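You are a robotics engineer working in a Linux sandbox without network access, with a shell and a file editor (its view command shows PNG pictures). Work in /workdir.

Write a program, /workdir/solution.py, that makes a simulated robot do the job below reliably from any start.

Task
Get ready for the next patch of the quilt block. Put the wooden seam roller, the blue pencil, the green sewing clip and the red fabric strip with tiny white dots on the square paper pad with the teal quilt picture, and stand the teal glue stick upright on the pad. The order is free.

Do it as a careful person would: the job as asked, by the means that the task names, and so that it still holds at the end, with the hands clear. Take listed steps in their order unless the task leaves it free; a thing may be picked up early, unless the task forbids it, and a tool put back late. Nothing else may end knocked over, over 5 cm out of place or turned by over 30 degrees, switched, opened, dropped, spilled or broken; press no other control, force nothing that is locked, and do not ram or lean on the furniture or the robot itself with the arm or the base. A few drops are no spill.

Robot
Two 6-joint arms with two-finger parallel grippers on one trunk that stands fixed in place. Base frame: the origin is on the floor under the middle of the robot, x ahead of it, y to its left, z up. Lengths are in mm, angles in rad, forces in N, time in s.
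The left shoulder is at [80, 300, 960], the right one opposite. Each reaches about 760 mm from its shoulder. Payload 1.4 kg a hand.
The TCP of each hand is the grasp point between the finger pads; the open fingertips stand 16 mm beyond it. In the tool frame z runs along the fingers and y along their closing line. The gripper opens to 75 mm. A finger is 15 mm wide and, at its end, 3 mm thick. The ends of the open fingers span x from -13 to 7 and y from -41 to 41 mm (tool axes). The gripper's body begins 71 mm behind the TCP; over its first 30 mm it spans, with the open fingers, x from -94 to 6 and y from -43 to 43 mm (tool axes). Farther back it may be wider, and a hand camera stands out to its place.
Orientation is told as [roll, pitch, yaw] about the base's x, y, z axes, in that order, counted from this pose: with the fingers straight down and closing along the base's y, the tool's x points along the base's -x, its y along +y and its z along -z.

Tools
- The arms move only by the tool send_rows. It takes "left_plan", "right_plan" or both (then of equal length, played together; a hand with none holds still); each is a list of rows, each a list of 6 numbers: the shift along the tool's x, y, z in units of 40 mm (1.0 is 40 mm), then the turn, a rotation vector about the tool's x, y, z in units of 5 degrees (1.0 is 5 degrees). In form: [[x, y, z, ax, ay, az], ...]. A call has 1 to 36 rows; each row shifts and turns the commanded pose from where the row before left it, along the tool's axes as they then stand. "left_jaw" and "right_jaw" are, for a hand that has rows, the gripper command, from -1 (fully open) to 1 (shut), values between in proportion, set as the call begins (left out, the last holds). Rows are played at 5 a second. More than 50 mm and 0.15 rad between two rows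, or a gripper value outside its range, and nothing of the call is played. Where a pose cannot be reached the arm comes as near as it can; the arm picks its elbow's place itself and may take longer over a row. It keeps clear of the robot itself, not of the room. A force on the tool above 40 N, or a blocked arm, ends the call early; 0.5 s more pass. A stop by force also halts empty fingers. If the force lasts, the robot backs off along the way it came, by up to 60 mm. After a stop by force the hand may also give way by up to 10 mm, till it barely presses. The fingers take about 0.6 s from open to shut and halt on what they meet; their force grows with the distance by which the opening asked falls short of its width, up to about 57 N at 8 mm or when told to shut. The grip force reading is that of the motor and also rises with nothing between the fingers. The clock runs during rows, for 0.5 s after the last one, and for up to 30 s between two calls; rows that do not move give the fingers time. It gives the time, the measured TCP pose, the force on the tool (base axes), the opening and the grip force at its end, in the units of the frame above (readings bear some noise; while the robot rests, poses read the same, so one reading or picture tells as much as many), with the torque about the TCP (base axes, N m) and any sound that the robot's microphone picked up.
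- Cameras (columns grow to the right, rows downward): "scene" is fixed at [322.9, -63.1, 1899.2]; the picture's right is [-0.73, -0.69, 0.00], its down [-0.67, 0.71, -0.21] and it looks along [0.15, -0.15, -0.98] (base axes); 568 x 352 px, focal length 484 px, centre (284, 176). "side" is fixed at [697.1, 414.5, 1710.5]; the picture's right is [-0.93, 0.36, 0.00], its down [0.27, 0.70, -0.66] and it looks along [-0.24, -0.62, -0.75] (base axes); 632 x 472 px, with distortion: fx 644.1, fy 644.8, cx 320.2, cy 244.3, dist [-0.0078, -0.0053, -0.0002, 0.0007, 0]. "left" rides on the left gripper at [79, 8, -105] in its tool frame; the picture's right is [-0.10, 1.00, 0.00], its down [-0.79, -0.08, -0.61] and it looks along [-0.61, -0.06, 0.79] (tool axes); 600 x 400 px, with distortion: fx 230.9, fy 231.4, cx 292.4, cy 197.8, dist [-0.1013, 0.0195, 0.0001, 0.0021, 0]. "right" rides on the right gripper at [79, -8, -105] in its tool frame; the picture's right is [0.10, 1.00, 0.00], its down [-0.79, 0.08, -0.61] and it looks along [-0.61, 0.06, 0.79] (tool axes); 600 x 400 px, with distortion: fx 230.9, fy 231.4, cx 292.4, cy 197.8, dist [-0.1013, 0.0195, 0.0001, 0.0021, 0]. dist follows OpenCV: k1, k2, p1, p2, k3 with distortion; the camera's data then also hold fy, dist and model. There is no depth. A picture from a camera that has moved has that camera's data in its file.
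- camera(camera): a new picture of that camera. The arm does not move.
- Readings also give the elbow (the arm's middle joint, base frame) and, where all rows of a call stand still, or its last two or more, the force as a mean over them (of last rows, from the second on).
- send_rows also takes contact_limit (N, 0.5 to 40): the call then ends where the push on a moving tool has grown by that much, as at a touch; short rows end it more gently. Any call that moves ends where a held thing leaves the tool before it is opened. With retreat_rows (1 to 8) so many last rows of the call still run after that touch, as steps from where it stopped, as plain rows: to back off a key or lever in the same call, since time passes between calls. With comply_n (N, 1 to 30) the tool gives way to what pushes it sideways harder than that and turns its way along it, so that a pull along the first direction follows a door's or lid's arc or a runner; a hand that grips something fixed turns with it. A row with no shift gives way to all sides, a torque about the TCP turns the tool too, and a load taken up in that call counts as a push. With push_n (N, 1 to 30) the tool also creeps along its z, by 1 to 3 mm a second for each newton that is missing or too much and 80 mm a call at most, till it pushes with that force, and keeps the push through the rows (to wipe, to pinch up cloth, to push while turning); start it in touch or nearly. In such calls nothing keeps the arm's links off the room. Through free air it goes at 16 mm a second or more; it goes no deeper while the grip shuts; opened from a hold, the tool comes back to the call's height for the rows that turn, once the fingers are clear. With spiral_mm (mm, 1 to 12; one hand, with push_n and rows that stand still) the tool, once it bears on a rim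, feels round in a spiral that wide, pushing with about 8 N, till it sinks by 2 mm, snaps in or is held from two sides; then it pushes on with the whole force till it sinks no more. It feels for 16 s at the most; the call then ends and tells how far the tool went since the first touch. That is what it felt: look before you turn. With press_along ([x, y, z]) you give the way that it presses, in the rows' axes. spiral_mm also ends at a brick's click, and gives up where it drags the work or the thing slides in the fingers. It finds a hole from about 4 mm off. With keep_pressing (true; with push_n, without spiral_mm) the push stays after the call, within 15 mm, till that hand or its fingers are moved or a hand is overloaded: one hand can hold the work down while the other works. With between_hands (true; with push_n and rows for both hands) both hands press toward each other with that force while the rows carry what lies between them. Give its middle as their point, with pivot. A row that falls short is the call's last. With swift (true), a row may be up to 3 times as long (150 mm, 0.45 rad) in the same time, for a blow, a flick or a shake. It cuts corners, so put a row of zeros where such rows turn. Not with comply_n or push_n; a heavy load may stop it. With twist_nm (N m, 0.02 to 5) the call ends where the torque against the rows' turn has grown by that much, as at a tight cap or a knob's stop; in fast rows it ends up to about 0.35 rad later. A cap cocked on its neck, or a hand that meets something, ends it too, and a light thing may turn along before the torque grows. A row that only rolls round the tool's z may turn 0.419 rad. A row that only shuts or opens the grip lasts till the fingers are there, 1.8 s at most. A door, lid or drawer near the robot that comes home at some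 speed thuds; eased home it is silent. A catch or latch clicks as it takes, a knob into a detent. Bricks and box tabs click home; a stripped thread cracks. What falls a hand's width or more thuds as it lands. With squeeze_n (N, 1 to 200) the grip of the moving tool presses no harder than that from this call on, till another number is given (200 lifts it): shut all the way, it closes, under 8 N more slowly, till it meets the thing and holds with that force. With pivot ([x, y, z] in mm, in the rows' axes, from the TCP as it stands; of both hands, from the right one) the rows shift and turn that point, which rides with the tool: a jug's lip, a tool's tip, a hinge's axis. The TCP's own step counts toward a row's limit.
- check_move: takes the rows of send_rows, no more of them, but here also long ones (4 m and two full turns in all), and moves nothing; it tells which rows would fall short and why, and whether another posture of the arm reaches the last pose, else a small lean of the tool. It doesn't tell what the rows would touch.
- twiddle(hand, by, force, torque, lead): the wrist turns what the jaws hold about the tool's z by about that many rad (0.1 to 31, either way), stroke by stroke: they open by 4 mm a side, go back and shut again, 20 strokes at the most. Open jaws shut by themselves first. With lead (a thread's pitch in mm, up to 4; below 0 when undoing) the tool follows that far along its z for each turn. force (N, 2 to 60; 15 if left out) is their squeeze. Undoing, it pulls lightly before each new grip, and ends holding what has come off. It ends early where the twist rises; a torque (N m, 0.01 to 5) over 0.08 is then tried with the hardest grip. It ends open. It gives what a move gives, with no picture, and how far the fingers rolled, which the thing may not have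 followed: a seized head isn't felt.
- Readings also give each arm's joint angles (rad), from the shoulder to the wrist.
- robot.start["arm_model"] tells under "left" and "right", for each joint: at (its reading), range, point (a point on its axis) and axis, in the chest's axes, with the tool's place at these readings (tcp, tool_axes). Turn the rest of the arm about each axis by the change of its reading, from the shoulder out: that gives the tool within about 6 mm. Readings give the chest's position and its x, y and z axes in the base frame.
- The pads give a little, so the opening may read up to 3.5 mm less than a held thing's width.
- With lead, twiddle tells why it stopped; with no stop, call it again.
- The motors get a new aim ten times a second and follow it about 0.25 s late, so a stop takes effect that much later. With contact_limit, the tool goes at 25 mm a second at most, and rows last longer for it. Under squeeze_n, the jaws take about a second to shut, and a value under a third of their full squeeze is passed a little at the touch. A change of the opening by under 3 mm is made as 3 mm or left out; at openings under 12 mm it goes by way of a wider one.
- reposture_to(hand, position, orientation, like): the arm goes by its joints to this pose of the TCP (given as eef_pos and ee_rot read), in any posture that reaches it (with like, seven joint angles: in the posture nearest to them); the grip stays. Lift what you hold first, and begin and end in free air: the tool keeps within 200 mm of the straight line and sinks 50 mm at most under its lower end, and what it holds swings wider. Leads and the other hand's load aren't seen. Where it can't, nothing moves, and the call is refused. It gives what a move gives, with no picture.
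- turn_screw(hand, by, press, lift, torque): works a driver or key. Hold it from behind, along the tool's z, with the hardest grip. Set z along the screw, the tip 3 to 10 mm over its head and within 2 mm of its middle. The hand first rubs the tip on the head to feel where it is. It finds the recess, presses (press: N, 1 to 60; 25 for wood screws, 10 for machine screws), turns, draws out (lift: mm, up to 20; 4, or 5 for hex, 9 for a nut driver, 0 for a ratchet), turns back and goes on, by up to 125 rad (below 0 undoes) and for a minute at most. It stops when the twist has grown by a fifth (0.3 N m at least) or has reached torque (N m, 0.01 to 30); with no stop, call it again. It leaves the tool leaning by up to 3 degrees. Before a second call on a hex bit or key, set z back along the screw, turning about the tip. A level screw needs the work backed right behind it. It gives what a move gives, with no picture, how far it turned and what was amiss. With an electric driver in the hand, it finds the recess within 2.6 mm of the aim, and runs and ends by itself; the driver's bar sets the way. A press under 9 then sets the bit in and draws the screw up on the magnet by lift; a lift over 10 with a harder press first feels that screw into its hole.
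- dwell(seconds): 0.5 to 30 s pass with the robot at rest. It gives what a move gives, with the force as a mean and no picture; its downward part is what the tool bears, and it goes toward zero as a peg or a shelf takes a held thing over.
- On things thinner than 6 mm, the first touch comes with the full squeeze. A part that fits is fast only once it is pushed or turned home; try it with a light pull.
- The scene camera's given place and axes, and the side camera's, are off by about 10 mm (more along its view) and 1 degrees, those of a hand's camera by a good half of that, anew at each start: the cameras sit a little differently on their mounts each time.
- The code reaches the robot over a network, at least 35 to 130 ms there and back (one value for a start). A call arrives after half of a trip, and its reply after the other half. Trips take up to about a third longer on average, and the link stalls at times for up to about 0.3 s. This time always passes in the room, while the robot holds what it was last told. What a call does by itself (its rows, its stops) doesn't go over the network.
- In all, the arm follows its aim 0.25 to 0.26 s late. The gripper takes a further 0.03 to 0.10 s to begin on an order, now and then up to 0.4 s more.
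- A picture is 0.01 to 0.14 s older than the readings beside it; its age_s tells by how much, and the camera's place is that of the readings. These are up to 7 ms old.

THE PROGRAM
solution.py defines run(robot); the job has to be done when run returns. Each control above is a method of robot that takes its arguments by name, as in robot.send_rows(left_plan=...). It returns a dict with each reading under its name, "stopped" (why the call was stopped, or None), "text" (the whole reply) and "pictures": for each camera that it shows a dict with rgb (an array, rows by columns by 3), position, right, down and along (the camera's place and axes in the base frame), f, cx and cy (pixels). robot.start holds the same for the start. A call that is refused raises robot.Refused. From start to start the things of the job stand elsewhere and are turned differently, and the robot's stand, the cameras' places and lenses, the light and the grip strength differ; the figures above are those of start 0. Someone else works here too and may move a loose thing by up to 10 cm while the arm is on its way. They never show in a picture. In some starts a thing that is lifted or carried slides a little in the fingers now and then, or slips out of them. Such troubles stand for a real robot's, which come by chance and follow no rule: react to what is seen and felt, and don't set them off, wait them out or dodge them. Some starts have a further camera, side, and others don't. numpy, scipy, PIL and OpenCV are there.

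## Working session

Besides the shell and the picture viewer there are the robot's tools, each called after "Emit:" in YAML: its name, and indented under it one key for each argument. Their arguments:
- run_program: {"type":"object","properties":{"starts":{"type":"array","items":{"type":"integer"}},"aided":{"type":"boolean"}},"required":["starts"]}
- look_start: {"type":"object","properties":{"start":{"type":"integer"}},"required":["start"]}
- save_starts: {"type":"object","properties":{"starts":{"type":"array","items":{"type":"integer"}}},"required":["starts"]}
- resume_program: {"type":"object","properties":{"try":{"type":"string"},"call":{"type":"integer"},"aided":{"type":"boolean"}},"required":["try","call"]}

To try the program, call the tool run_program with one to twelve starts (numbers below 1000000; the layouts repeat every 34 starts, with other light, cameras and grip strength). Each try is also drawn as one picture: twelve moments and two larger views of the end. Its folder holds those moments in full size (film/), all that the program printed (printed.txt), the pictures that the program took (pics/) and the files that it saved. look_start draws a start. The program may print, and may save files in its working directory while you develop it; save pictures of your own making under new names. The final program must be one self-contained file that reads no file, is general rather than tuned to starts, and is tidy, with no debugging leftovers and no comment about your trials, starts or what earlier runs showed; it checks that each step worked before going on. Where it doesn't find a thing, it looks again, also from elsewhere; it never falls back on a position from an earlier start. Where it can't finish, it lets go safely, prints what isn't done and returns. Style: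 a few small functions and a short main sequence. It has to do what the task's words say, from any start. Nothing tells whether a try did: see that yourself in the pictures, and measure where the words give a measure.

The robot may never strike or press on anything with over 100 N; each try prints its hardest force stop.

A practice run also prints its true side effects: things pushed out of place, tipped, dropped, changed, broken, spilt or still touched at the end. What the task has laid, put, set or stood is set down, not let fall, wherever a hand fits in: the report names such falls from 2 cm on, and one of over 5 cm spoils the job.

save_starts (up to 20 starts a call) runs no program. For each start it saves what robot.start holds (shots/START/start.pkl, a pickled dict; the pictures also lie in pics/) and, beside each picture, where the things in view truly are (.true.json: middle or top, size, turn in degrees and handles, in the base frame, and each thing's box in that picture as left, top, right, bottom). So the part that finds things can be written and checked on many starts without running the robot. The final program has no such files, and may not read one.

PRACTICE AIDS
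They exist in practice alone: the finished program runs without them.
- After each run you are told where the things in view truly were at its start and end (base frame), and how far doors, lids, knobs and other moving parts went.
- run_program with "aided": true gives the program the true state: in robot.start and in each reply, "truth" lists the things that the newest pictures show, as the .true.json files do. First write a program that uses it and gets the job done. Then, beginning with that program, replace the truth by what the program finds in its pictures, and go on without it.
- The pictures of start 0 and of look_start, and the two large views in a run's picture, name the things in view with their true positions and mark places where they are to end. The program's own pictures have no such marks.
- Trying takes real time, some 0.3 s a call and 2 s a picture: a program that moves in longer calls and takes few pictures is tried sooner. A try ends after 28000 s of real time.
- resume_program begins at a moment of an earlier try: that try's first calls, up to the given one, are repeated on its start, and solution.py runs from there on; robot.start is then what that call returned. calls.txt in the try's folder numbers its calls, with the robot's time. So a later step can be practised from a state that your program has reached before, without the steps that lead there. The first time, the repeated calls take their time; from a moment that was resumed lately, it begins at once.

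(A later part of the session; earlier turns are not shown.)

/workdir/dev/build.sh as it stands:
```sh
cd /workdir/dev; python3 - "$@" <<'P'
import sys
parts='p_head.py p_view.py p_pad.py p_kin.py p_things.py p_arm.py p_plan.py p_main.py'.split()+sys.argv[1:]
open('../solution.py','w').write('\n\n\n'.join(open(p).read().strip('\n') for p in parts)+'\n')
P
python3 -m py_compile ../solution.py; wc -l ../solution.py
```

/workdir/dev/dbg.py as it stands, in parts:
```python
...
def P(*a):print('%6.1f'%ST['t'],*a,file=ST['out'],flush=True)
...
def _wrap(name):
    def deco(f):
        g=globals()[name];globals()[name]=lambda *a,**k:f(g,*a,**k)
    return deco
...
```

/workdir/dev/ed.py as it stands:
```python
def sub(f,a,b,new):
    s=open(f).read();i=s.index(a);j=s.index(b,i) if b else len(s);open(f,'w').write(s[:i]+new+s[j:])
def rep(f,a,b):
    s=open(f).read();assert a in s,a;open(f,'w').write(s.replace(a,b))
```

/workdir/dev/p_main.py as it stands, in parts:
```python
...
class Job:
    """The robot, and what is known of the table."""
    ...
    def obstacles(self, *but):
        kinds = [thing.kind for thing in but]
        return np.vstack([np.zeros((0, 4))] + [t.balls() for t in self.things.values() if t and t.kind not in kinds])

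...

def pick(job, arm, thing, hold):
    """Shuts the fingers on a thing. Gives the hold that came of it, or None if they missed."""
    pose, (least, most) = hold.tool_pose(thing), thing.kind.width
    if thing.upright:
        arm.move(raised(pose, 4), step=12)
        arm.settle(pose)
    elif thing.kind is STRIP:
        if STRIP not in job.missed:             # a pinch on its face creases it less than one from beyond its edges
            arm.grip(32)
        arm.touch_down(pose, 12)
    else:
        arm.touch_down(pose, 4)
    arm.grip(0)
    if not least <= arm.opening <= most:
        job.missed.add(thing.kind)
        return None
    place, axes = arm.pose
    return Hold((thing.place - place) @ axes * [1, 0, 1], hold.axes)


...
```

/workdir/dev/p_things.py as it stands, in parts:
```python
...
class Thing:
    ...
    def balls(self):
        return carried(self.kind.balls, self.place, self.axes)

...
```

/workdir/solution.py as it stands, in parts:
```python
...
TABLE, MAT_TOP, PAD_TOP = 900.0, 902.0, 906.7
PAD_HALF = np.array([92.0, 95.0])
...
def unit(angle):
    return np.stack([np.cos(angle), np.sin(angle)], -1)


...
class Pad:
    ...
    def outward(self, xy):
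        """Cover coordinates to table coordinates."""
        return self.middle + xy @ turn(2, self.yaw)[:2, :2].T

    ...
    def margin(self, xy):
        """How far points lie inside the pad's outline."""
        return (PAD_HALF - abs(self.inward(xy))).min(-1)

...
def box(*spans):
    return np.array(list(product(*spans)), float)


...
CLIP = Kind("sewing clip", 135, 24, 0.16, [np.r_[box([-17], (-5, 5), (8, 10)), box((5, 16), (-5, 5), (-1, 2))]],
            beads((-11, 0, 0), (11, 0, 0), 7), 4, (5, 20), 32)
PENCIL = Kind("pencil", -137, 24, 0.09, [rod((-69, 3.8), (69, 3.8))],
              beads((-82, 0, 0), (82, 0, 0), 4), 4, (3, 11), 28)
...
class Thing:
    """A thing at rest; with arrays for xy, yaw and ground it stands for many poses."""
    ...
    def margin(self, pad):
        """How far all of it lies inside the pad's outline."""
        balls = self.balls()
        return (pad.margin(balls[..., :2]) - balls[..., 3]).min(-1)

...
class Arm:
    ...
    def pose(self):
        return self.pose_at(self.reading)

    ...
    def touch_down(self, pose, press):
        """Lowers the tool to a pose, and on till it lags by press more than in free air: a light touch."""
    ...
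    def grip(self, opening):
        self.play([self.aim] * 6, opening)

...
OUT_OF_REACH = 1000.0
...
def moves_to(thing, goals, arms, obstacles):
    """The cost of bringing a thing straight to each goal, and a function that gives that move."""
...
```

```bash
cd /workdir/runs; cut -c1-190 020_start71/dbg.txt | sed -n 5,200p
```

```text
 100.0   PAD now [ 40. -50.] 69
 100.0 PAD MOVED [ 40. -50.] -2.8704035034704223
 136.9 cal right ssssss share 0.84 tips 0.3 [ 0.6 -0.   1.2  3.5 -2.7  2.3] [ 27.5 -15.5  -1.9   1.4  -1.   -2.5] [ 0.1  0.  -0.2]
 146.0 PLAN fabric strip right tilt 40 lean 0 skew 0 [553.1 -42.9] -> [410.8 156.2] -151 m19
 157.7   find#1 hand strip: [555.  -43.1]  172 c0.85 m-213 err [ 4.2 -0.5] -2
 161.6   find#2 hand strip: [552.6 -48.3]  172 c0.86 m-215 err [ 2.3 -5.9] -2
 170.5   touch err [5.8 2.7 1.1] lag [5.6 4.3 4.8] level 1.3 w 32.0
 172.5   pick w 1.6 58.6 [ 4.3 -0.  -2.6]
 180.2   carried True w 1.6 over [ 1.8 -1.5 33.4]
 180.2   carried TRUE [415.4 155.8] 39 {'top_z': 946.0, 'lies_open': 0.74} INHAND [ 2.9 -0.4 -3.6]
 187.7   touch err [1.9 2.8 3.6] lag [4.7 3.4 9. ] level 0.8 w 1.6
 196.3   find#4 hand strip: [422.9 158. ] -139 c0.89 m30 err [ 9.8 -1.5] -0 <<<<
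 206.1 PLAN sewing clip left tilt 25 lean 0 skew 0 [ 386. -104.] -> [417.7 213.4] 104 m57
 217.7   find#6 hand clip: [ 389.9 -108.5]  -50 c0.90 m-138 err [ 6.2 -0.8] -3
 221.3   find#7 hand clip: [ 389.9 -108.5]  -47 c0.93 m-138 err [ 6.2 -0.8] 1
 227.1   touch err [0.6 0.  4.1] lag [-1.3 -1.9 12.7] level 0.1 w 32.0
 229.1   pick w 10.9 58.1 [2.2 0.  3.2]
 243.2 DROPPED sewing clip at 0.90 [420.2 206.4 963.1] w 0.0
 243.2   dropped TRUE [422.  208.9] -75 {'tilt': 0, 'foot_top_z': [907.0, 915.0]} INHAND [ -2.2   1.  -32.4]
 250.1   find#9 hand clip: [421.5 210.2]  -72 c0.89 m57 err [-1.4 -0.1] 2
 256.8 PLAN sewing clip left tilt 15 lean 0 skew 0 [421.5 210.2] -> [417.9 226.1] -106 m44
 266.3   find#11 hand clip: [420.9 208.9]  -72 c0.89 m58 err [-0.3 -1.1] 2
 269.6   find#12 hand clip: [420.9 208.9]  -72 c0.89 m58 err [-0.3 -1.1] 2
 275.2   touch err [-0.5  0.7  0.4] lag [ 0.8 -0.8  8.3] level -0.0 w 31.6
 277.1   pick w 11.3 57.8 [-0.6 -0.   0.7]
 294.4   carried True w 11.3 over [-2.   0.6 27.9]
 294.4   carried TRUE [417.9 225.8] 74 {'tilt': 3, 'foot_top_z': [935.0, 944.0]} INHAND [-0.2 -2.2  0.3]
 301.5   touch err [ 2.3 -0.1 -0.5] lag [ 2.  -0.3  7.3] level -0.4 w 11.3
 309.2   find#14 hand clip: [420.3 227.5]   74 c0.89 m41 err [0.2 1.7] -0
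 313.6 PLAN pencil right tilt 40 lean 9 skew 0 [ 427. -195.] -> [464.  133.7] -136 m6
 320.1   find#16 hand pencil: [ 426.3 -196.9]  159 c0.88 m-265 err [1.4 3.5] 1
 324.2   find#17 hand pencil: [ 409.4 -193.6]  158 c0.93 m-251 err [18.4  6.7] -0 <<<<
 325.4   find#18 hand pencil: [ 424.2 -199.5]  158 c0.85 m-267 err [2.4 6.8] -1
 330.5   touch err [ 0.6 -0.6 -0.6] lag [1.  0.6 7.7] level 6.9 w 28.1
 332.4   pick w 5.5 58.7 [-0.5  0.  -1.9]
 332.4 SPOILED pad
 345.7 DROPPED pencil at 0.78 [470.8  86.7 956.6] w 0.0
 345.7   dropped TRUE [473.9  90.2] -139 {'tilt': 18, 'foot_top_z': [899.0, 909.0]} INHAND [  0.7   0.3 -46.5]
 353.4   find#20 hand pencil: [472.8  86. ] -139 c0.86 m-23 err [3.6 2.4] -0
 361.3   PAD now [-40.  50.] 90
 361.3 PAD MOVED [-40.  50.] -17.193892773104164
 361.3 PLAN pencil left tilt 35 lean 9 skew 16 [472.2  88.2] -> [460.9 136.9] 44 m6
 373.8   find#22 hand pencil: [468.4  83.4] -139 c0.89 m-26 err [8.6 1.5] -0
 378.0   find#23 hand pencil: [470.6  85.5] -138 c0.91 m-24 err [5.6 1.4] 1
 382.9   touch err [-0.4 -0.1  8.6] lag [ 0.4 -0.7 18.5] level 7.9 w 27.7
 384.8   pick w 0.0 44.0 None
 393.1   find#24 hand pencil: [468.5  86.4]   42 c0.90 m-24 err [7.3 0. ] 0
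 402.7 PLAN pencil left tilt 15 lean 0 skew 0 [470.7  88.4] -> [455.1 226.1] -61 m8
 412.0   find#26 hand pencil: [473.6  89.6]   42 c0.89 m-23 err [1.3 1. ] 0
 416.1   find#27 hand pencil: [470.8  89.8]   42 c0.91 m-21 err [ 3.3 -1. ] 0
 421.4   touch err [-0.3  0.1  7.8] lag [-1.  -1.2 10.5] level -0.8 w 28.5
 423.4   pick w 0.0 41.3 None
 431.9   find#28 hand pencil: [473.6  89.6]   42 c0.89 m-22 err [1.3 1. ] 0
 438.4 PLAN pencil left tilt 25 lean -0 skew 0 [470.7  88.3] -> [468.1 129.3] 44 m6
 447.7   find#30 hand pencil: [475.1  91. ]   43 c0.88 m-19 err [-0.7  1. ] 1
 451.9   find#31 hand pencil: [468.4  86.4]   42 c0.94 m-24 err [ 7.3 -0.1] 0
 456.6   touch err [-0.5  0.1  8.3] lag [0.2 0.5 9.8] level -1.3 w 27.7
 458.6   pick w 0.0 44.3 None
 467.0   find#32 hand pencil: [475.   91.1]   44 c0.84 m-18 err [-1.4  1.6] 1
 473.5 PAD MOVED [ 1.9 -2.4] 0.12830230349109295
 473.5 PLAN pencil left tilt 25 lean -0 skew 0 [470.7  88.3] -> [461.4 219.4] -61 m7
 482.8   find#34 hand pencil: [475.   91.1]   44 c0.85 m-16 err [-1.4  1.6] 1
 487.1   find#35 hand pencil: [467.9  86.9]   44 c0.92 m-24 err [ 6.6 -0.3] 1
 491.7   touch err [-0.7 -0.7  8. ] lag [-2.2  0.7  9.5] level -0.6 w 28.1
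 493.7   pick w 0.0 43.8 None
 502.2   find#36 hand pencil: [482.  85.]   46 c0.85 m-26 err [-2.  1.] 0
 509.0   PAD now [ 7.  -7.2] 11
 509.0 PAD MOVED [ 7.  -7.2] 0.4915800920535303
 509.0 PLAN pencil left tilt 25 lean -9 skew 0 [478.5  82.8] -> [464.9 215.7] -60 m8
 518.5   find#38 hand pencil: [481.3  84.2]   46 c0.86 m-17 err [-0.9  1. ] 0
 522.5   find#39 hand pencil: [479.9  84.2]   46 c0.93 m-18 err [0.1 0. ] 0
 529.3   touch err [-1.7 -0.6  9.8] lag [-7.1 -4.3 19.9] level -9.2 w 28.5
 531.2   pick w 0.0 44.2 None
 540.1   find#40 hand pencil: [493.3  76.2]   47 c0.89 m-30 err [-2.2  1.1] 0
 547.2   PAD now [ 9.8 -4.8] 15
 547.2 PAD MOVED [ 9.8 -4.8] 1.8939726173596738
 547.2 PLAN pencil left tilt 25 lean 0 skew -8 [489.2  73.3] -> [476.6 209.2] -58 m7
 556.8   find#42 hand pencil: [492.6  75.5]   47 c0.89 m-22 err [-1.2  1.1] 0
 561.0   find#43 hand pencil: [486.4  71.8]   46 c0.92 m-29 err [ 5.8 -0.9] -1
 565.5   touch err [-0.9  0.6  8.3] lag [-1.4  0.8  9.4] level -0.8 w 28.1
 567.5   pick w 0.0 42.6 None
 575.9   find#44 hand pencil: [492.5  77.9]   47 c0.89 m-20 err [-2.1  1.4] 1
 582.8 PAD MOVED [ 1.2 -1.8] -0.021029097696280245
 582.8 PLAN seam roller left tilt 35 lean 0 skew 0 [457. 411.] -> [398.3 201.6] -118 m17
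 587.7   find#46 hand roller: [456.  413.9] -178 c0.86 m-159 err [ 0.5 -2.2] -0
 591.5   find#47 hand roller: [455.  413.8] -177 c0.87 m-159 err [ 1.5 -2.1] 1
 598.9   touch err [0.6 1.2 0.7] lag [1.  0.3 8.3] level 0.1 w 49.5
 601.0   pick w 26.9 58.5 [ 1.1 -0.  -0.1]
 605.5    STOP stopped in row 7 (left hand): the held thing left the tool; the commanded pose is now the measured one ['stopped in row 7 (left hand): the held thing left the tool; the comman
 609.4 DROPPED seam roller at 0.90 [400.1 204.  959.3] w 0.0
 609.4   dropped TRUE [448.2 394. ] -162 {'tilt': 3, 'foot_top_z': [896.0, 926.0]} INHAND [ -5.6  14.6 -37. ]
 616.9   find#49 hand roller: [446.5 398.1] -161 c0.86 m-151 err [ 0.3 -4.4] 1
 620.2 PLAN seam roller left tilt 10 lean -0 skew 0 [449.1 393.6] -> [388.9 198.1] -118 m12
 624.4   find#51 hand roller: [445.3 395.7] -161 c0.87 m-149 err [ 2.2 -2.6] 1
 627.8   find#52 hand roller: [445.3 395.7] -161 c0.87 m-149 err [ 2.2 -2.6] 1
 635.5   touch err [-1.  -0.5  0.3] lag [-0.6  1.7  8.9] level -0.1 w 49.9
 637.5   pick w 26.9 57.8 [-0.9 -0.   0.1]
 644.8   carried True w 26.9 over [ 1.2 -0.4 24.4]
 644.8   carried TRUE [391.4 197.8] -118 {'tilt': 5, 'foot_top_z': [925.0, 958.0]} INHAND [ 0.7 -1.1 -2.6]
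 649.7   touch err [-0.7 -1.4  0.9] lag [-0.1 -1.2  4.1] level -0.4 w 26.9
 657.4   find#54 hand roller: [388.  198.6] -117 c0.89 m10 err [-0.5 -0.7] 0
 661.9 PLAN glue stick left tilt 45 lean 0 skew -40 [622. 106.] -> [473.1 205.3] -43 m25
 671.3   find#56 hand stick: [620. 105.]    0 up c0.90 m-98 err [-0.7 -0.8] 0
 673.7   find#57 hand stick: [619. 106.]    0 up c0.90 m-97 err [-1.7 -1.8] 0
 681.9   pick w 23.0 58.1 [0.6 0.  1. ]
 688.1   carried True w 23.0 over [ 2.9  0.4 29.3]
 688.1   carried TRUE [478.1 203.3] -93 {'tilt': 1, 'foot_top_z': [937.0, 1017.0]} INHAND [ 3.2 -0.5 -9. ]
 695.1   touch err [-0.3  0.3 -1.2] lag [-0.1 -0.2  0.1] level 0.2 w 23.0
 702.6   find#59 hand stick: [473.2 203.9]  -43 up c0.85 m26 err [-1.6 -2. ] 0
 712.4   find#62 hand stick: [474.  201.8]  -43 up c0.85 m27 err [ 0.5 -1.1] 0
```

```bash
cd /workdir/runs; cut -c1-190 020_start78/dbg.txt | sed -n 35,200p
```

```text
 297.1   pick w 11.2 57.7 [ 0.1  0.  -0.9]
 307.8 DROPPED sewing clip at 0.66 [418.8  89.  958.4] w 0.0
 307.8   dropped TRUE [422.9  91. ] -109 {'tilt': 0, 'foot_top_z': [900.0, 908.0]} INHAND [  1.2  -2.6 -44.8]
 314.9   find#18 hand clip: [424.   92.3] -115 c0.88 m-37 err [-1.6  0.7] -5
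 323.7 PLAN sewing clip right tilt 35 lean 0 skew 0 [422.2  93.1] -> [421.3 142.1] 35 m14
 335.0   find#20 hand clip: [424.7 100.8]   65 c0.76 m-29 err [-9.8 -1.6] -5 <<<<
 338.7   find#21 hand clip: [498.2  23.9]   27 c0.71 m-88 err [-13.   -0.1] -13 <<<<
 346.1   find#22 hand clip: [497.7  20.2]   33 c0.77 m-93 err [-10.2   2.3] -6 <<<<
 350.9   touch err [-0.2  0.4  1.3] lag [ 0.   2.9 -1.1] level -0.1 w 32.0
 352.9   pick w 11.2 58.1 [ 0.9 -0.   1. ]
 358.2   carried True w 11.2 over [ 2.5 -0.8 26.1]
 358.2   carried TRUE [414.2 133.1] -145 {'tilt': 2, 'foot_top_z': [932.0, 941.0]} INHAND [-12.7  -1.4   0.2]
 365.5   touch err [0.9 2.3 0.9] lag [4.1 1.7 8. ] level 0.0 w 11.2
 373.2   find#24 hand clip: [420.  147.4]   35 c0.79 m19 err [-11.9  -1.9] 1 <<<<
 382.8 PAD MOVED [-1.1  3.2] -0.3281817828551144
 382.8 PLAN pencil left tilt 20 lean 0 skew 0 [424.2  -1.4] -> [439.7 206. ] 95 m9
 392.3   find#26 hand pencil: [428.   -6.5]  146 c0.88 m-157 err [ 7.6 -2.8] -1
 396.4   find#27 hand pencil: [428.  -3.]  147 c0.91 m-152 err [5.7 0.2] 0
 401.8   touch err [0.4 0.5 3.4] lag [-2.  -1.7  1.7] level -0.1 w 28.0
 403.7   pick w 6.0 58.0 [ 2. -0.  3.]
 403.7 SPOILED pad
 411.7   carried True w 6.0 over [ 2.3 -2.2 28.3]
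 411.7   carried TRUE [442.9 209.9] -85 {'tilt': 2, 'foot_top_z': [935.0, 947.0]} INHAND [-5.8  1.5  1.9]
 415.9   touch err [ 0.1  0.4 -1.2] lag [ 0.2 -0.7 -0.4] level 0.3 w 6.0
 424.8   find#29 hand pencil: [441.7 206.1]   95 c0.85 m-52 err [6.8 0.3] 0
 431.7   PAD now [-40.1  50. ] 103
 431.7 PAD MOVED [-40.1  50. ] -17.222910715419864
 431.7 PLAN seam roller left tilt 25 lean 0 skew 0 [554. 445.] -> [392.4 223.5] -100 m6
 436.8   find#31 hand roller: [550.9 446.9]   24 c0.85 m-218 err [0.3 2.8] -1
 440.7   find#32 hand roller: [549.2 448.3]   24 c0.85 m-219 err [-0.7  4.8] -1
 447.5   touch err [1.5 1.4 2.3] lag [ 1.7 -1.2  4. ] level -0.3 w 49.6
 449.5   pick w 25.2 57.8 [ 2.9 -0.   1.1]
 459.6 DROPPED seam roller at 0.31 [526.8 384.9 961.6] w 0.0
 459.6   dropped TRUE [513.4 344. ] -32 {'tilt': 177, 'foot_top_z': [896.0, 926.0]} INHAND [-11.1 -43.3 -35.7]
 466.6   find#34 hand roller: [511.5 348. ]  -32 c0.85 m-97 err [-3.7  2.3] 0
 470.9 PLAN seam roller left tilt 20 lean -0 skew 0 [514.8 343.6] -> [397.7 227.1] -85 m7
 477.2   find#36 hand roller: [512.2 345.2]  -33 c0.85 m-95 err [-1.6  0.3] -1
 480.9   find#37 hand roller: [511.4 345.7]  -33 c0.86 m-95 err [-2.6  0.4] -1
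 485.3   touch err [ 0.3 -0.5  1.2] lag [ 0.3 -2.   0.9] level 0.4 w 50.0
 487.2   pick w 25.2 57.7 [ 1.9 -0.   0.8]
 495.0   carried True w 24.8 over [ 3.4  0.1 23.2]
 495.0   carried TRUE [403.2 226.3] -83 {'tilt': 177, 'foot_top_z': [927.0, 956.0]} INHAND [ 1.2  2.1 -0.4]
 498.9   touch err [-1.   0.2 -0.4] lag [0.3 0.7 0.2] level 0.1 w 24.8
 507.1   find#39 hand roller: [401.5 229.5]  -83 c0.86 m4 err [-2.3 -0.5] 0
 513.9 PAD MOVED [4.6 0.5] -0.10212037181515492
 513.9 PLAN glue stick left tilt 50 lean 0 skew -20 [659. 180.] -> [484.5 176.5] 20 m50
 523.6   find#41 hand stick: [658. 180.]    0 up c0.91 m-120 err [2.1 0.4] -0
 526.2   find#42 hand stick: [657. 181.]    0 up c0.91 m-118 err [ 1.2 -0.6] -0
 533.3   pick w 22.4 57.9 [ 1.2  0.  -0.4]
 539.7   carried True w 22.4 over [ 2.9 -2.4 21.2]
 539.7   carried TRUE [487.6 173.5] -50 {'tilt': 2, 'foot_top_z': [929.0, 1010.0]} INHAND [ 0.  -0.6 -7.9]
 544.8   touch err [ 0.4 -0.2 -1.8] lag [ 0.9 -2.1 -2.4] level -0.3 w 22.4
 552.5   find#44 hand stick: [483.2 177.1]   20 up c0.86 m52 err [-2.1 -0. ] 0
 563.1   find#47 hand stick: [483.  174.9]   20 up c0.84 m52 err [-0.5 -1.7] 0
```

```bash
cd /workdir/dev; python3 - <<'P'
from ed import *
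rep('p_main.py','''def pick(job, arm, thing, hold):
''','''def beside_pad(pose, opening, pad):
    """A pose shifted along the closing line, as little as keeps both fingers off the pad; unshifted if nothing does."""
    half = opening / 2 + 3
    places = pose[0] + np.outer(sorted(np.arange(-half - 1, half + 2), key=abs), pose[1][:, 1] * [1, 1, 0])
    tips = places[:, None] + box((-8, 7), (-half, half), [16]) @ pose[1].T
    return places[(pad.margin(tips[..., :2]) < -3).all(1).argmax()], pose[1]


def pick(job, arm, thing, hold):
''')
rep('p_main.py','''    else:
        arm.touch_down(pose, 4)
    arm.grip(0)
''','''    elif thing.kind in (CLIP, PENCIL):          # hardly higher than the pad
        arm.touch_down(beside_pad(pose, thing.kind.opening, job.pad), 4)
    else:
        arm.touch_down(pose, 4)
    arm.grip(0)
''')
P
cat > f4.py <<'P'
# fault injection: clip and pencil are first laid down close along the pad's edge
_plan4=plan
def plan(job,todo):
    k=todo[0].kind
    if k in (CLIP,PENCIL) and not ST.get(('laid',k.name)):
        ST['laid',k.name]=True
        rng=np.random.default_rng(int(abs(job.pad.middle[1])*1000)+(k is CLIP));g=rng.uniform(1,9)+(5 if k is CLIP else 3.8)
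        xy=[];yaw=[]
        for a in np.arange(4)*np.pi/2:
            for s in (-20,0,20):
                for f in (0,np.pi):
                    xy.append(job.pad.outward(unit(a)*(abs(unit(a))@PAD_HALF+g)+s*unit(a+np.pi/2)));yaw.append(job.pad.yaw+a+np.pi/2+f)
        goals=Thing(k,np.array(xy),np.array(yaw));goals=goals[np.flatnonzero(goals.xy[:,0]<560)]
        c,mv=moves_to(todo[0],goals,job.ready,job.obstacles(todo[0]))
        if c.min()<OUT_OF_REACH:
            P('LAY BESIDE',k.name,'axis from edge %.1f'%g);m=mv(c.argmin());m.goal.ground=PAD_TOP-1;return m
    return _plan4(job,todo)
@_wrap('beside_pad')
def _(g,pose,*a):
    r=g(pose,*a);P('  shift %.0f'%np.linalg.norm(r[0]-pose[0]));return r
KINDS=CLIP,PENCIL
_done4=Job.done
P
sh build.sh dbg.py f4.py; grep -n "KINDS" ../solution.py
```

```text
1300 ../solution.py
334:KINDS = STRIP, CLIP, PENCIL, ROLLER, GLUE       # flat things first, so that little is carried over a high one
940:        self.things = dict.fromkeys(KINDS)
1018:    for kind in KINDS:
1150:    tries, doubtful = dict.fromkeys(KINDS, 7), KINDS
1153:        todo = [kind for kind in KINDS if job.things[kind] and tries[kind] and not job.done(kind)]
1157:        elif doubtful == KINDS:
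1160:            doubtful = KINDS
1170:    left = [kind.name for kind in KINDS if not job.done(kind)]
1299:KINDS=CLIP,PENCIL
```

Emit:
run_program:
  starts: [71,72,74,77,79,81]
  aided: true

```text
start 71: the program ran to its end; ended at 422 s after 207 calls; force stops 0; side effects: none; picture: runs/021_start71/film.png
truly, at the start (base frame, mm): dotted fabric strip middle [539.0, -26.0, 902.0], its own corners [[490.0, -2.0, 900.0], [496.0, -38.0, 900.0], [588.0, -48.0, 900.0], [582.0, -11.0, 900.0]], 100% lying open; foundation paper pad middle [404.0, 202.0, 903.0], turned -136.0 degrees; seam roller middle [458.0, 429.0, 911.0], turned -178.0 degrees; pencil middle [416.0, -177.0, 904.0], turned 158.0 degrees; sewing clip middle [374.0, -86.0, 904.0], turned -48.0 degrees; glue stick middle [610.0, 120.0, 942.0], turned -90.0 degrees; seam roller wheel middle [396.0, 427.0, 915.0], turned to 9.5 degrees (shut 0.0, open 360.0); glue stick cap middle [610.0, 120.0, 982.0], turned -90.0 degrees; spare bobbin middle [628.0, -487.0, 912.0], turned -90.0 degrees; green clip jaw middle [375.0, -87.0, 908.0], turned to -0.0 degrees (shut 0.0, open 36.0); wound bobbin middle [628.0, -523.0, 912.0], turned -90.0 degrees; wound bobbin middle [668.0, -487.0, 912.0], turned -90.0 degrees
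truly, at the end (base frame, mm): dotted fabric strip middle [539.0, -26.0, 902.0], its own corners [[490.0, -2.0, 900.0], [496.0, -38.0, 900.0], [588.0, -48.0, 900.0], [582.0, -11.0, 900.0]], 100% lying open; foundation paper pad middle [418.0, 214.0, 903.0], turned -137.0 degrees; seam roller middle [458.0, 429.0, 911.0], turned -178.0 degrees; pencil middle [416.0, 194.0, 911.0], turned -98.0 degrees; sewing clip middle [332.0, 162.0, 904.0], turned -47.0 degrees; glue stick middle [610.0, 120.0, 942.0], turned -90.0 degrees; seam roller wheel middle [396.0, 427.0, 915.0], turned to 9.5 degrees (shut 0.0, open 360.0); iron cord middle [619.0, 615.0, 921.0]; wound bobbin middle [628.0, -523.0, 912.0], turned -90.0 degrees; spare bobbin middle [628.0, -487.0, 912.0], turned -90.0 degrees; spare bobbin middle [668.0, -523.0, 912.0], turned -90.0 degrees; green clip jaw middle [333.0, 162.0, 908.0], turned to -0.0 degrees (shut 0.0, open 36.0); wound bobbin middle [668.0, -487.0, 912.0], turned -90.0 degrees; bobbin tray middle [670.0, -505.0, 908.0], turned -90.0 degrees
truly, parts that move: seam roller wheel turns from 0 (shut) to 360 (open) degrees: 9.5 at the start, 9.5 to 9.5 on the way, 9.5 at the end; green clip jaw turns from 0 (shut) to 36 (open) degrees: -0 at the start, -0 to -0 on the way, -0 at the end; iron heat dial turns from 0 (shut) to 210 (open) degrees: 0 at the start, 0 to 0 on the way, 0 at the end; thread tension dial turns from -90 (shut) to 90 (open) degrees: -0 at the start, -0 to -0 on the way, -0 at the end; presser foot lever turns from 0 (shut) to 50 (open) degrees: 49.4 at the start, 49.4 to 49.4 on the way, 49.4 at the end; sewing machine power switch turns from -14 (shut) to 14 (open) degrees: 14 at the start, 14 to 14 on the way, 14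 at the end; speed slider slides from 0 (shut) to 40 (open) mm: 0 at the start, 0 to 0 on the way, 0 at the end
Not set down on the pad: sewing clip
sim 422 s, real 284 s

start 72: the program ran to its end; ended at 661 s after 257 calls; force stops 0; side effects: clip tipped; clip on the floor; pencil on the floor; picture: runs/021_start72/film.png
truly, at the start (base frame, mm): dotted fabric strip middle [539.0, -26.0, 902.0], its own corners [[490.0, -2.0, 900.0], [496.0, -38.0, 900.0], [588.0, -48.0, 900.0], [582.0, -11.0, 900.0]], 100% lying open; foundation paper pad middle [385.0, 128.0, 903.0], turned 16.0 degrees; seam roller middle [431.0, 380.0, 911.0], turned -147.0 degrees; pencil middle [371.0, -188.0, 904.0], turned -180.0 degrees; sewing clip middle [360.0, -61.0, 904.0], turned 18.0 degrees; glue stick middle [610.0, 120.0, 942.0], turned -90.0 degrees; seam roller wheel middle [380.0, 346.0, 915.0], turned to 9.5 degrees (shut 0.0, open 360.0); glue stick cap middle [610.0, 120.0, 982.0], turned -90.0 degrees; green clip jaw middle [361.0, -61.0, 908.0], turned to -0.0 degrees (shut 0.0, open 36.0); spare bobbin middle [628.0, -487.0, 912.0], turned -90.0 degrees; wound bobbin middle [628.0, -523.0, 912.0], turned -90.0 degrees; wound bobbin middle [668.0, -487.0, 912.0], turned -90.0 degrees; spare bobbin middle [668.0, -523.0, 912.0], turned -90.0 degrees; bobbin tray middle [670.0, -505.0, 908.0], turned -90.0 degrees
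truly, at the end (base frame, mm): dotted fabric strip middle [539.0, -26.0, 902.0], its own corners [[490.0, -2.0, 900.0], [496.0, -38.0, 900.0], [588.0, -48.0, 900.0], [582.0, -11.0, 900.0]], 100% lying open; foundation paper pad middle [389.0, 131.0, 903.0], turned 17.0 degrees; seam roller middle [431.0, 380.0, 911.0], turned -147.0 degrees; pencil middle [42.0, 309.0, 4.0], turned 135.0 degrees; glue stick middle [610.0, 120.0, 942.0], turned -90.0 degrees; seam roller wheel middle [380.0, 346.0, 915.0], turned to 9.5 degrees (shut 0.0, open 360.0); iron cord middle [619.0, 615.0, 921.0]; wound bobbin middle [628.0, -523.0, 912.0], turned -90.0 degrees; spare bobbin middle [628.0, -487.0, 912.0], turned -90.0 degrees; spare bobbin middle [668.0, -523.0, 912.0], turned -90.0 degrees; wound bobbin middle [668.0, -487.0, 912.0], turned -90.0 degrees; bobbin tray middle [670.0, -505.0, 908.0], turned -90.0 degrees
truly, parts that move: seam roller wheel turns from 0 (shut) to 360 (open) degrees: 9.5 at the start, 9.5 to 9.5 on the way, 9.5 at the end; green clip jaw turns from 0 (shut) to 36 (open) degrees: -0 at the start, -0 to -0 on the way, -0 at the end; iron heat dial turns from 0 (shut) to 210 (open) degrees: 0 at the start, 0 to 0 on the way, 0 at the end; thread tension dial turns from -90 (shut) to 90 (open) degrees: -0 at the start, -0 to -0 on the way, -0 at the end; presser foot lever turns from 0 (shut) to 50 (open) degrees: 49.4 at the start, 49.4 to 49.4 on the way, 49.4 at the end; iron steam button slides from 0 (shut) to 4 (open) mm: -0 at the start, -0 to -0 on the way, -0 at the end; sewing machine power switch turns from -14 (shut) to 14 (open) degrees: 14 at the start, 14 to 14 on the way, 14 at the end; speed slider slides from 0 (shut) to 40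 (open) mm: 0 at the start, 0 to 0 on the way, 0 at the end
Not set down on the pad: sewing clip, pencil
sim 661 s, real 434 s

start 74: the program ran to its end; ended at 321 s after 150 calls; force stops 0; side effects: none; picture: runs/021_start74/film.png
truly, at the start (base frame, mm): dotted fabric strip middle [539.0, -26.0, 902.0], its own corners [[490.0, -2.0, 900.0], [496.0, -38.0, 900.0], [588.0, -48.0, 900.0], [582.0, -11.0, 900.0]], 100% lying open; foundation paper pad middle [404.0, 190.0, 903.0], turned 49.0 degrees; seam roller middle [491.0, 430.0, 911.0], turned 175.0 degrees; pencil middle [371.0, -118.0, 904.0], turned 28.0 degrees; sewing clip middle [421.0, -38.0, 904.0], turned 67.0 degrees; glue stick middle [610.0, 120.0, 942.0], turned -90.0 degrees; seam roller wheel middle [429.0, 436.0, 915.0], turned to 9.5 degrees (shut 0.0, open 360.0); glue stick cap middle [610.0, 120.0, 982.0], turned -90.0 degrees; green clip jaw middle [421.0, -37.0, 908.0], turned to -0.0 degrees (shut 0.0, open 36.0); spare bobbin middle [628.0, -487.0, 912.0], turned -90.0 degrees; wound bobbin middle [628.0, -523.0, 912.0], turned -90.0 degrees; wound bobbin middle [668.0, -487.0, 912.0], turned -90.0 degrees
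truly, at the end (base frame, mm): dotted fabric strip middle [539.0, -26.0, 902.0], its own corners [[490.0, -2.0, 900.0], [496.0, -38.0, 900.0], [588.0, -48.0, 900.0], [582.0, -11.0, 900.0]], 100% lying open; foundation paper pad middle [398.0, 198.0, 903.0], turned 49.0 degrees; seam roller middle [491.0, 430.0, 911.0], turned 175.0 degrees; pencil middle [402.0, 203.0, 911.0], turned -87.0 degrees; sewing clip middle [450.0, 189.0, 911.0], turned -87.0 degrees; glue stick middle [610.0, 120.0, 942.0], turned -90.0 degrees; seam roller wheel middle [429.0, 436.0, 915.0], turned to 9.5 degrees (shut 0.0, open 360.0); iron cord middle [619.0, 615.0, 921.0]; wound bobbin middle [628.0, -523.0, 912.0], turned -90.0 degrees; spare bobbin middle [628.0, -487.0, 912.0], turned -90.0 degrees
truly, parts that move: seam roller wheel turns from 0 (shut) to 360 (open) degrees: 9.5 at the start, 9.5 to 9.5 on the way, 9.5 at the end; green clip jaw turns from 0 (shut) to 36 (open) degrees: -0 at the start, -0 to -0 on the way, -0 at the end; iron heat dial turns from 0 (shut) to 210 (open) degrees: 0 at the start, 0 to 0 on the way, 0 at the end; sewing machine power switch turns from -14 (shut) to 14 (open) degrees: 14 at the start, 14 to 14 on the way, 14 at the end; speed slider slides from 0 (shut) to 40 (open) mm: 0 at the start, 0 to 0 on the way, 0 at the end; stitch length dial turns from -60 (shut) to 60 (open) degrees: -60 at the start, -60 to -60 on the way, -60 at the end
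All five things are on the pad.
sim 320 s, real 232 s

start 77: the program ran to its end; ended at 328 s after 168 calls; force stops 0; side effects: none; picture: runs/021_start77/film.png
truly, at the start (base frame, mm): dotted fabric strip middle [539.0, -26.0, 902.0], its own corners [[490.0, -2.0, 900.0], [496.0, -38.0, 900.0], [588.0, -48.0, 900.0], [582.0, -11.0, 900.0]], 100% lying open; foundation paper pad middle [430.0, 134.0, 903.0], turned 3.0 degrees; seam roller middle [448.0, 350.0, 911.0], turned -99.0 degrees; pencil middle [381.0, -56.0, 904.0], turned 169.0 degrees; sewing clip middle [413.0, -151.0, 904.0], turned -168.0 degrees; glue stick middle [610.0, 120.0, 942.0], turned -90.0 degrees; seam roller wheel middle [437.0, 288.0, 915.0], turned to 9.5 degrees (shut 0.0, open 360.0); glue stick cap middle [610.0, 120.0, 982.0], turned -90.0 degrees; green clip jaw middle [412.0, -151.0, 908.0], turned to -0.0 degrees (shut 0.0, open 36.0); bobbin tray middle [670.0, -505.0, 908.0], turned -90.0 degrees
truly, at the end (base frame, mm): dotted fabric strip middle [539.0, -26.0, 902.0], its own corners [[490.0, -2.0, 900.0], [496.0, -38.0, 900.0], [588.0, -48.0, 900.0], [582.0, -11.0, 900.0]], 100% lying open; foundation paper pad middle [427.0, 131.0, 903.0], turned 2.0 degrees; seam roller middle [447.0, 356.0, 911.0], turned -99.0 degrees; pencil middle [440.0, 113.0, 911.0], turned 137.0 degrees; sewing clip middle [399.0, 74.0, 911.0], turned 151.0 degrees; glue stick middle [610.0, 120.0, 942.0], turned -90.0 degrees; seam roller wheel middle [437.0, 295.0, 915.0], turned to 48.4 degrees (shut 0.0, open 360.0); iron cord middle [619.0, 615.0, 921.0]; wound bobbin middle [628.0, -523.0, 912.0], turned -90.0 degrees; spare bobbin middle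 [628.0, -487.0, 912.0], turned -90.0 degrees; spare bobbin middle [668.0, -523.0, 912.0], turned -90.0 degrees
truly, parts that move: seam roller wheel turns from 0 (shut) to 360 (open) degrees: 9.5 at the start, 9.5 to 49.5 on the way, 48.4 at the end; green clip jaw turns from 0 (shut) to 36 (open) degrees: -0 at the start, -0 to -0 on the way, -0 at the end; iron heat dial turns from 0 (shut) to 210 (open) degrees: 0 at the start, 0 to 0 on the way, 0 at the end; iron steam button slides from 0 (shut) to 4 (open) mm: -0 at the start, -0 to -0 on the way, -0 at the end; iron spray button slides from 0 (shut) to 4 (open) mm: -0 at the start, -0 to -0 on the way, -0 at the end
All five things are on the pad.
sim 327 s, real 241 s

start 79: the program ran to its end; ended at 291 s after 143 calls; force stops 0; side effects: none; picture: runs/021_start79/film.png
truly, at the start (base frame, mm): dotted fabric strip middle [539.0, -176.0, 902.0], its own corners [[490.0, -152.0, 900.0], [496.0, -188.0, 900.0], [588.0, -198.0, 900.0], [582.0, -161.0, 900.0]], 100% lying open; foundation paper pad middle [465.0, -7.0, 903.0], turned -94.0 degrees; seam roller middle [454.0, 197.0, 911.0], turned 116.0 degrees; pencil middle [488.0, -328.0, 904.0], turned -94.0 degrees; sewing clip middle [381.0, -289.0, 904.0], turned 172.0 degrees; glue stick middle [610.0, -30.0, 942.0], turned -90.0 degrees; seam roller wheel middle [427.0, 252.0, 915.0], turned to 9.5 degrees (shut 0.0, open 360.0); green clip jaw middle [380.0, -289.0, 908.0], turned to -0.0 degrees (shut 0.0, open 36.0); iron cord middle [619.0, 465.0, 921.0]; spare bobbin middle [628.0, -637.0, 912.0], turned -90.0 degrees
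truly, at the end (base frame, mm): dotted fabric strip middle [539.0, -176.0, 902.0], its own corners [[490.0, -152.0, 900.0], [496.0, -188.0, 900.0], [588.0, -198.0, 900.0], [582.0, -161.0, 900.0]], 100% lying open; foundation paper pad middle [468.0, 19.0, 903.0], turned -95.0 degrees; seam roller middle [454.0, 197.0, 911.0], turned 116.0 degrees; pencil middle [463.0, 15.0, 911.0], turned 24.0 degrees; sewing clip middle [430.0, -24.0, 911.0], turned -154.0 degrees; glue stick middle [610.0, -30.0, 942.0], turned -90.0 degrees; seam roller wheel middle [427.0, 252.0, 915.0], turned to 9.5 degrees (shut 0.0, open 360.0); spare bobbin middle [628.0, -637.0, 912.0], turned -90.0 degrees; wound bobbin middle [628.0, -673.0, 912.0], turned -90.0 degrees; iron cord middle [619.0, 465.0, 921.0]
truly, parts that move: seam roller wheel turns from 0 (shut) to 360 (open) degrees: 9.5 at the start, 9.5 to 9.5 on the way, 9.5 at the end; green clip jaw turns from 0 (shut) to 36 (open) degrees: -0 at the start, -0 to -0 on the way, -0 at the end; iron heat dial turns from 0 (shut) to 210 (open) degrees: 0 at the start, 0 to 0 on the way, 0 at the end; iron steam button slides from 0 (shut) to 4 (open) mm: -0 at the start, -0 to -0 on the way, -0 at the end; thread tension dial turns from -90 (shut) to 90 (open) degrees: -0 at the start, -0 to -0 on the way, -0 at the end; presser foot lever turns from 0 (shut) to 50 (open) degrees: 49.4 at the start, 49.4 to 49.4 on the way, 49.4 at the end; sewing machine power switch turns from -14 (shut) to 14 (open) degrees: 14 at the start, 14 to 14 on the way, 14 at the end; bobbin cover slides from 0 (shut) to 45 (open) mm: 0 at the start, 0 to 0 on the way, 0 at the end
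All five things are on the pad.
sim 290 s, real 218 s

start 81: the program ran to its end; ended at 276 s after 136 calls; force stops 0; side effects: none; picture: runs/021_start81/film.png
truly, at the start (base frame, mm): dotted fabric strip middle [539.0, -26.0, 902.0], its own corners [[490.0, -2.0, 900.0], [496.0, -38.0, 900.0], [588.0, -48.0, 900.0], [582.0, -11.0, 900.0]], 100% lying open; foundation paper pad middle [403.0, 135.0, 903.0], turned -5.0 degrees; seam roller middle [488.0, 381.0, 911.0], turned -60.0 degrees; pencil middle [363.0, -149.0, 904.0], turned -111.0 degrees; sewing clip middle [386.0, -36.0, 904.0], turned 149.0 degrees; glue stick middle [610.0, 120.0, 942.0], turned -90.0 degrees; seam roller wheel middle [519.0, 327.0, 915.0], turned to 9.5 degrees (shut 0.0, open 360.0); glue stick cap middle [610.0, 120.0, 982.0], turned -90.0 degrees; green clip jaw middle [385.0, -35.0, 908.0], turned to -0.0 degrees (shut 0.0, open 36.0); spare bobbin middle [628.0, -487.0, 912.0], turned -90.0 degrees; wound bobbin middle [668.0, -487.0, 912.0], turned -90.0 degrees; spare bobbin middle [668.0, -523.0, 912.0], turned -90.0 degrees; bobbin tray middle [670.0, -505.0, 908.0], turned -90.0 degrees
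truly, at the end (base frame, mm): dotted fabric strip middle [539.0, -26.0, 902.0], its own corners [[490.0, -2.0, 900.0], [496.0, -38.0, 900.0], [588.0, -48.0, 900.0], [582.0, -11.0, 900.0]], 100% lying open; foundation paper pad middle [408.0, 152.0, 903.0], turned -6.0 degrees; seam roller middle [488.0, 381.0, 911.0], turned -60.0 degrees; pencil middle [416.0, 159.0, 911.0], turned -141.0 degrees; sewing clip middle [455.0, 113.0, 911.0], turned 174.0 degrees; glue stick middle [610.0, 120.0, 942.0], turned -90.0 degrees; seam roller wheel middle [519.0, 327.0, 915.0], turned to 9.5 degrees (shut 0.0, open 360.0); wound bobbin middle [628.0, -523.0, 912.0], turned -90.0 degrees; iron cord middle [619.0, 615.0, 921.0]; spare bobbin middle [628.0, -487.0, 912.0], turned -90.0 degrees; spare bobbin middle [668.0, -523.0, 912.0], turned -90.0 degrees; wound bobbin middle [668.0, -487.0, 912.0], turned -90.0 degrees; bobbin tray middle [670.0, -505.0, 908.0], turned -90.0 degrees
truly, parts that move: seam roller wheel turns from 0 (shut) to 360 (open) degrees: 9.5 at the start, 9.5 to 9.5 on the way, 9.5 at the end; green clip jaw turns from 0 (shut) to 36 (open) degrees: -0 at the start, -0 to -0 on the way, -0 at the end; iron heat dial turns from 0 (shut) to 210 (open) degrees: 0 at the start, 0 to 0 on the way, 0 at the end; sewing machine power switch turns from -14 (shut) to 14 (open) degrees: 14 at the start, 14 to 14 on the way, 14 at the end; speed slider slides from 0 (shut) to 40 (open) mm: 0 at the start, 0 to 0 on the way, 0 at the end; iron steam button slides from 0 (shut) to 4 (open) mm: -0 at the start, -0 to -0 on the way, -0 at the end
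All five things are on the pad.
sim 276 s, real 207 s
```

```bash
cd /workdir/runs; for s in 71 74 77 79 81; do echo == $s; grep -E "LAY|shift|pick w|touch err|PAD MOVED|PLAN" 021_start$s/dbg.txt | cut -c1-110 | awk '/LAY/{n=5;print;next} n>0{n--;next} {print}' | sed -n 1,60p; done; grep -E "LAY|PLAN" 021_start72/dbg.txt | head -4
```

```text
== 71
 100.8 LAY BESIDE sewing clip axis from edge 8.0
 161.7   shift 14
 168.7   touch err [ 2.8 -0.9  9.6] lag [ 5.2 -2.1 23.5] level 0.7 w 32.4
 170.7   pick w 0.0 42.5 None
 184.5 PAD MOVED [3.2 2.3] -0.05913045105679088
 184.5 PLAN sewing clip left tilt 10 lean 0 skew 0 [324.9 137.9] -> [388.2 139.5] -151 m20
 194.9   shift 14
 200.1   touch err [ 1.  -0.6 10.8] lag [ 1.3 -2.1 10.6] level 0.3 w 31.6
 202.1   pick w 0.0 44.9 None
 215.4 PLAN sewing clip left tilt 10 lean 0 skew 0 [325.4 141.4] -> [399.8 201.1] -151 m63
 226.0   shift 15
 232.9   touch err [ 1.2 -0.9  9.8] lag [ 0.7 -2.2 21.8] level 0.6 w 32.8
 234.9   pick w 0.0 44.7 None
 248.6 PAD MOVED [2.7 1.7] 0.0821495155441425
 248.6 PLAN sewing clip left tilt 10 lean 0 skew 0 [326.8 142.8] -> [351.4 190.7] 134 m28
 259.1   shift 13
 264.3   touch err [ 0.3  0.3 10.9] lag [-1.5  0.7 10.6] level 0.2 w 31.6
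 266.4   pick w 0.0 44.5 None
 279.8 PAD MOVED [3.  2.1] -0.2138192084812361
 279.8 PLAN sewing clip left tilt 10 lean 0 skew 0 [332.7 144.3] -> [402.8 233.6] 164 m33
 290.1   shift 14
 297.1   touch err [ 1.  -0.3  9.8] lag [-1.  -2.3 22.7] level 0.6 w 31.6
 299.1   pick w 0.0 44.2 None
 312.8 PAD MOVED [3.  1.9] -0.054101340166205
 312.8 PLAN sewing clip left tilt 10 lean 0 skew 0 [336.7 143.8] -> [410.5 140. ] 149 m33
 323.5   shift 14
 330.5   touch err [ 1.3 -0.3  9.6] lag [ 0.9 -1.6 22.5] level 0.9 w 32.4
 332.5   pick w 0.0 42.9 None
 346.3 PAD MOVED [3.8 2.3] -0.1255964934319482
 346.3 LAY BESIDE pencil axis from edge 8.7
 421.8 PAD MOVED [-2.7  0.7] -0.24233983533975914
== 74
  91.7 LAY BESIDE sewing clip axis from edge 10.2
 142.7 PLAN sewing clip left tilt 30 lean 0 skew 0 [485.9 117.5] -> [454.7 190.4] -85 m35
 155.6   shift 4
 160.5   touch err [ 0.2 -0.3  3.5] lag [ 0.3 -2.2  3. ] level -0.6 w 32.4
 162.9   pick w 10.8 59.0 [1.7 0.  2.9]
 185.0   touch err [ 1.   0.1 -1.8] lag [ 0.9 -2.1  8.7] level -0.1 w 10.8
 199.9 PAD MOVED [ 6.6 -0.6] -0.16347441075579303
 199.9 LAY BESIDE pencil axis from edge 12.2
 247.7 PLAN pencil left tilt 30 lean 0 skew 0 [494.4 128. ] -> [407.7 206.4] -86 m30
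 272.8   shift 1
 280.8   touch err [ 1.2 -0.8  3.3] lag [2.1 0.5 5.7] level -0.8 w 28.0
 282.7   pick w 6.0 58.3 [1.7 0.  2.6]
 304.8   touch err [ 1.  -0.8 -2.2] lag [ 2.2 -2.5  9.3] level 0.2 w 6.0
 320.3 PAD MOVED [-2.9 -0.7] -0.27541596605677626
== 77
  89.6 LAY BESIDE sewing clip axis from edge 7.6
 136.4 PLAN sewing clip left tilt 20 lean -0 skew 0 [421.7  31.9] -> [410.2  79.1] 152 m24
 149.3   shift 13
 157.1   touch err [ 0.  -0.5  2.5] lag [2.1 0.9 9.7] level -0.3 w 31.6
 159.1   pick w 11.5 57.0 [1.9 0.  1.8]
 169.4   touch err [-0.2  0.7 -0.1] lag [ 1.  -0.6  0.6] level -0.0 w 11.2
 182.6 LAY BESIDE pencil axis from edge 7.7
 237.9   shift 13
 243.6   touch err [ 0.1 -1.3  7.2] lag [ 2.  -3.  11.2] level -0.6 w 28.3
 245.6   pick w 0.0 41.2 None
 258.1 PAD MOVED [-0.2 -4.1] -0.5140226608622238
 258.1 PLAN pencil left tilt 15 lean 0 skew 0 [451.6 235.7] -> [439.3 124.3] 136 m24
 267.4   shift 15
 271.9   touch err [ 0.5 -0.7  7. ] lag [ 1.5 -0.6  8.4] level -0.5 w 27.7
 273.9   pick w 0.0 43.8 None
 286.0 PLAN pencil left tilt 15 lean 0 skew 0 [452.6 236.7] -> [443.9 119. ] 136 m20
 295.3   shift 11
 299.9   touch err [-0.2 -0.6  1. ] lag [ 1.1 -0.5  2.7] level -0.6 w 28.0
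 301.9   pick w 5.9 56.5 [ 0.5 -0.   0.6]
 314.0   touch err [ 0.7 -1.3  1. ] lag [ 3.3  1.6 10.5] level 0.2 w 5.9
 327.3 PAD MOVED [-3.9 -4.3] -0.2262062918915642
== 79
  97.2 LAY BESIDE sewing clip axis from edge 11.7
 142.4 PLAN sewing clip right tilt 15 lean 0 skew 0 [425.7 -93.4] -> [413.2 -26.7] -155 m35
 153.7   shift 2
 161.7   touch err [ 0.2 -0.6  1. ] lag [ 0.7 -0.3  2.7] level 0.3 w 32.2
 163.7   pick w 11.2 53.6 [0.7 0.  0.6]
 175.6   touch err [-0.6  0.2  1.1] lag [ 2.6 -1.6  3.8] level 0.1 w 11.2
 190.4 LAY BESIDE pencil axis from edge 10.4
 242.7 PLAN pencil right tilt 25 lean 0 skew 0 [424.1 -85.4] -> [455.6  32.3] -156 m20
 254.2   shift 0
 258.8   touch err [-0.3 -0.   1.1] lag [ 0.2  1.3 -0.9] level 0.0 w 28.2
 261.0   pick w 5.2 54.0 [0.3 0.  1.3]
 274.6   touch err [-0.3  1.1  0.8] lag [ 1.4 -0.6  6.3] level 0.5 w 5.2
== 81
  86.3 LAY BESIDE sewing clip axis from edge 10.9
 133.7 PLAN sewing clip left tilt 15 lean 0 skew 0 [372.9  34.5] -> [446.9 120.8] 175 m25
 146.3   shift 0
 150.8   touch err [-0.6  1.3  2.1] lag [-0.9 -0.5  3.8] level -0.2 w 32.2
 152.8   pick w 11.3 58.1 [0.5 0.  2. ]
 163.2   touch err [ 0.6  0.5 -0.8] lag [-0.1 -0.6  7.4] level 0.1 w 11.3
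 176.6 PAD MOVED [ 0.6 -5.4] -0.22482821006082096
 176.6 LAY BESIDE pencil axis from edge 6.3
 226.7 PLAN pencil left tilt 15 lean 0 skew 0 [380.3  52.8] -> [403.  164.7] 40 m24
 238.5   shift 13
 246.6   touch err [ 2.9 -1.6  1.6] lag [ 0.4 -0.1  9.9] level -0.3 w 28.1
 248.6   pick w 5.2 58.8 [4.3 0.  0.5]
 262.3   touch err [ 2.1 -0.5  1.1] lag [-0.7 -0.6  1.7] level -0.6 w 5.2
 100.2 LAY BESIDE sewing clip axis from edge 7.1
 280.8 LAY BESIDE pencil axis from edge 9.5
```

```bash
cd /workdir/dev; grep -E -A7 "LAY" ../runs/021_start72/dbg.txt | cut -c1-170; python3 - <<'P'
from ed import *
sub('p_main.py','def beside_pad(','def pick(','''def astride(pad, thing, pose):
    """Whether the thing lies so close beside the pad that a finger comes down on the pad."""
    half = thing.kind.opening / 2 + 3
    tips = pose[0] + box((-8, 7), (-half, half), [16]) @ pose[1].T
    return pad.margin(thing.xy) < 0 and pad.margin(tips[:, :2]).max() > -3


''')
rep('p_main.py','''    elif thing.kind in (CLIP, PENCIL):          # hardly higher than the pad
        arm.touch_down(beside_pad(pose, thing.kind.opening, job.pad), 4)
''','''    elif thing.kind in job.missed & {CLIP, PENCIL} and astride(job.pad, thing, pose):
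        arm.touch_down(pose, 12)
        arm.grip(thing.kind.opening + 32)       # that finger slides the pad aside, for the next try
        job.missed.remove(thing.kind)
        return None
''')
rep('f4.py','goals.xy[:,0]<560','(goals.xy[:,0]<560)&(goals.balls()[...,0].min(1)>300)')
rep('f4.py','rng.uniform(1,9)','rng.uniform(0,6)')
sub('f4.py',"@_wrap('beside_pad')","KINDS=",'''@_wrap('astride')
def _(g,*a):
    r=g(*a);P('  shift? astride',r);return r
''')
P
sh build.sh dbg.py f4.py
```

```text
 100.2 LAY BESIDE sewing clip axis from edge 7.1
 108.1   find#0 hand clip: [356.5 -49. ]   17 c0.88 m-88 err [-1.6 -0.8] -2
 111.5   find#1 hand clip: [357.1 -50.9]   17 c0.89 m-90 err [-1.7 -2.8] -2
 111.5   shift 0
 117.3   touch err [ 0.9  0.8 -0.2] lag [0.5 2.3 8.1] level 0.1 w 32.4
 119.2   pick w 10.8 56.7 [ 1.4  0.  -0.4]
 131.1   carried True w 10.8 over [ 1.1 -1.5 25.8]
 131.1   carried TRUE [295.  91.] 105 {'tilt': 1, 'foot_top_z': [929.0, 938.0]} INHAND [-2.3 -0.9 -2.5]
--
 280.8 LAY BESIDE pencil axis from edge 9.5
 286.3   find#21 hand pencil: [ 366. -177.]    1 c0.89 m-233 err [3.5 2.3] 1
 290.1   find#22 hand pencil: [ 357.  -179.1]    1 c0.93 m-232 err [12.5  4.4] 1 <<<<
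 290.1   shift 0
 294.7   touch err [-2.  -0.6  0.3] lag [ 0.3 -0.2  2.9] level 0.0 w 28.1
 296.7   pick w 5.4 56.1 [-1.5  0.   0.4]
 309.9   carried True w 5.4 over [ 1.5 -1.  26.7]
 309.9   carried TRUE [293. 101.] -74 {'tilt': 25, 'foot_top_z': [927.0, 941.0]} INHAND [ 7.6 -0.9 -2.4]
1302 ../solution.py
```

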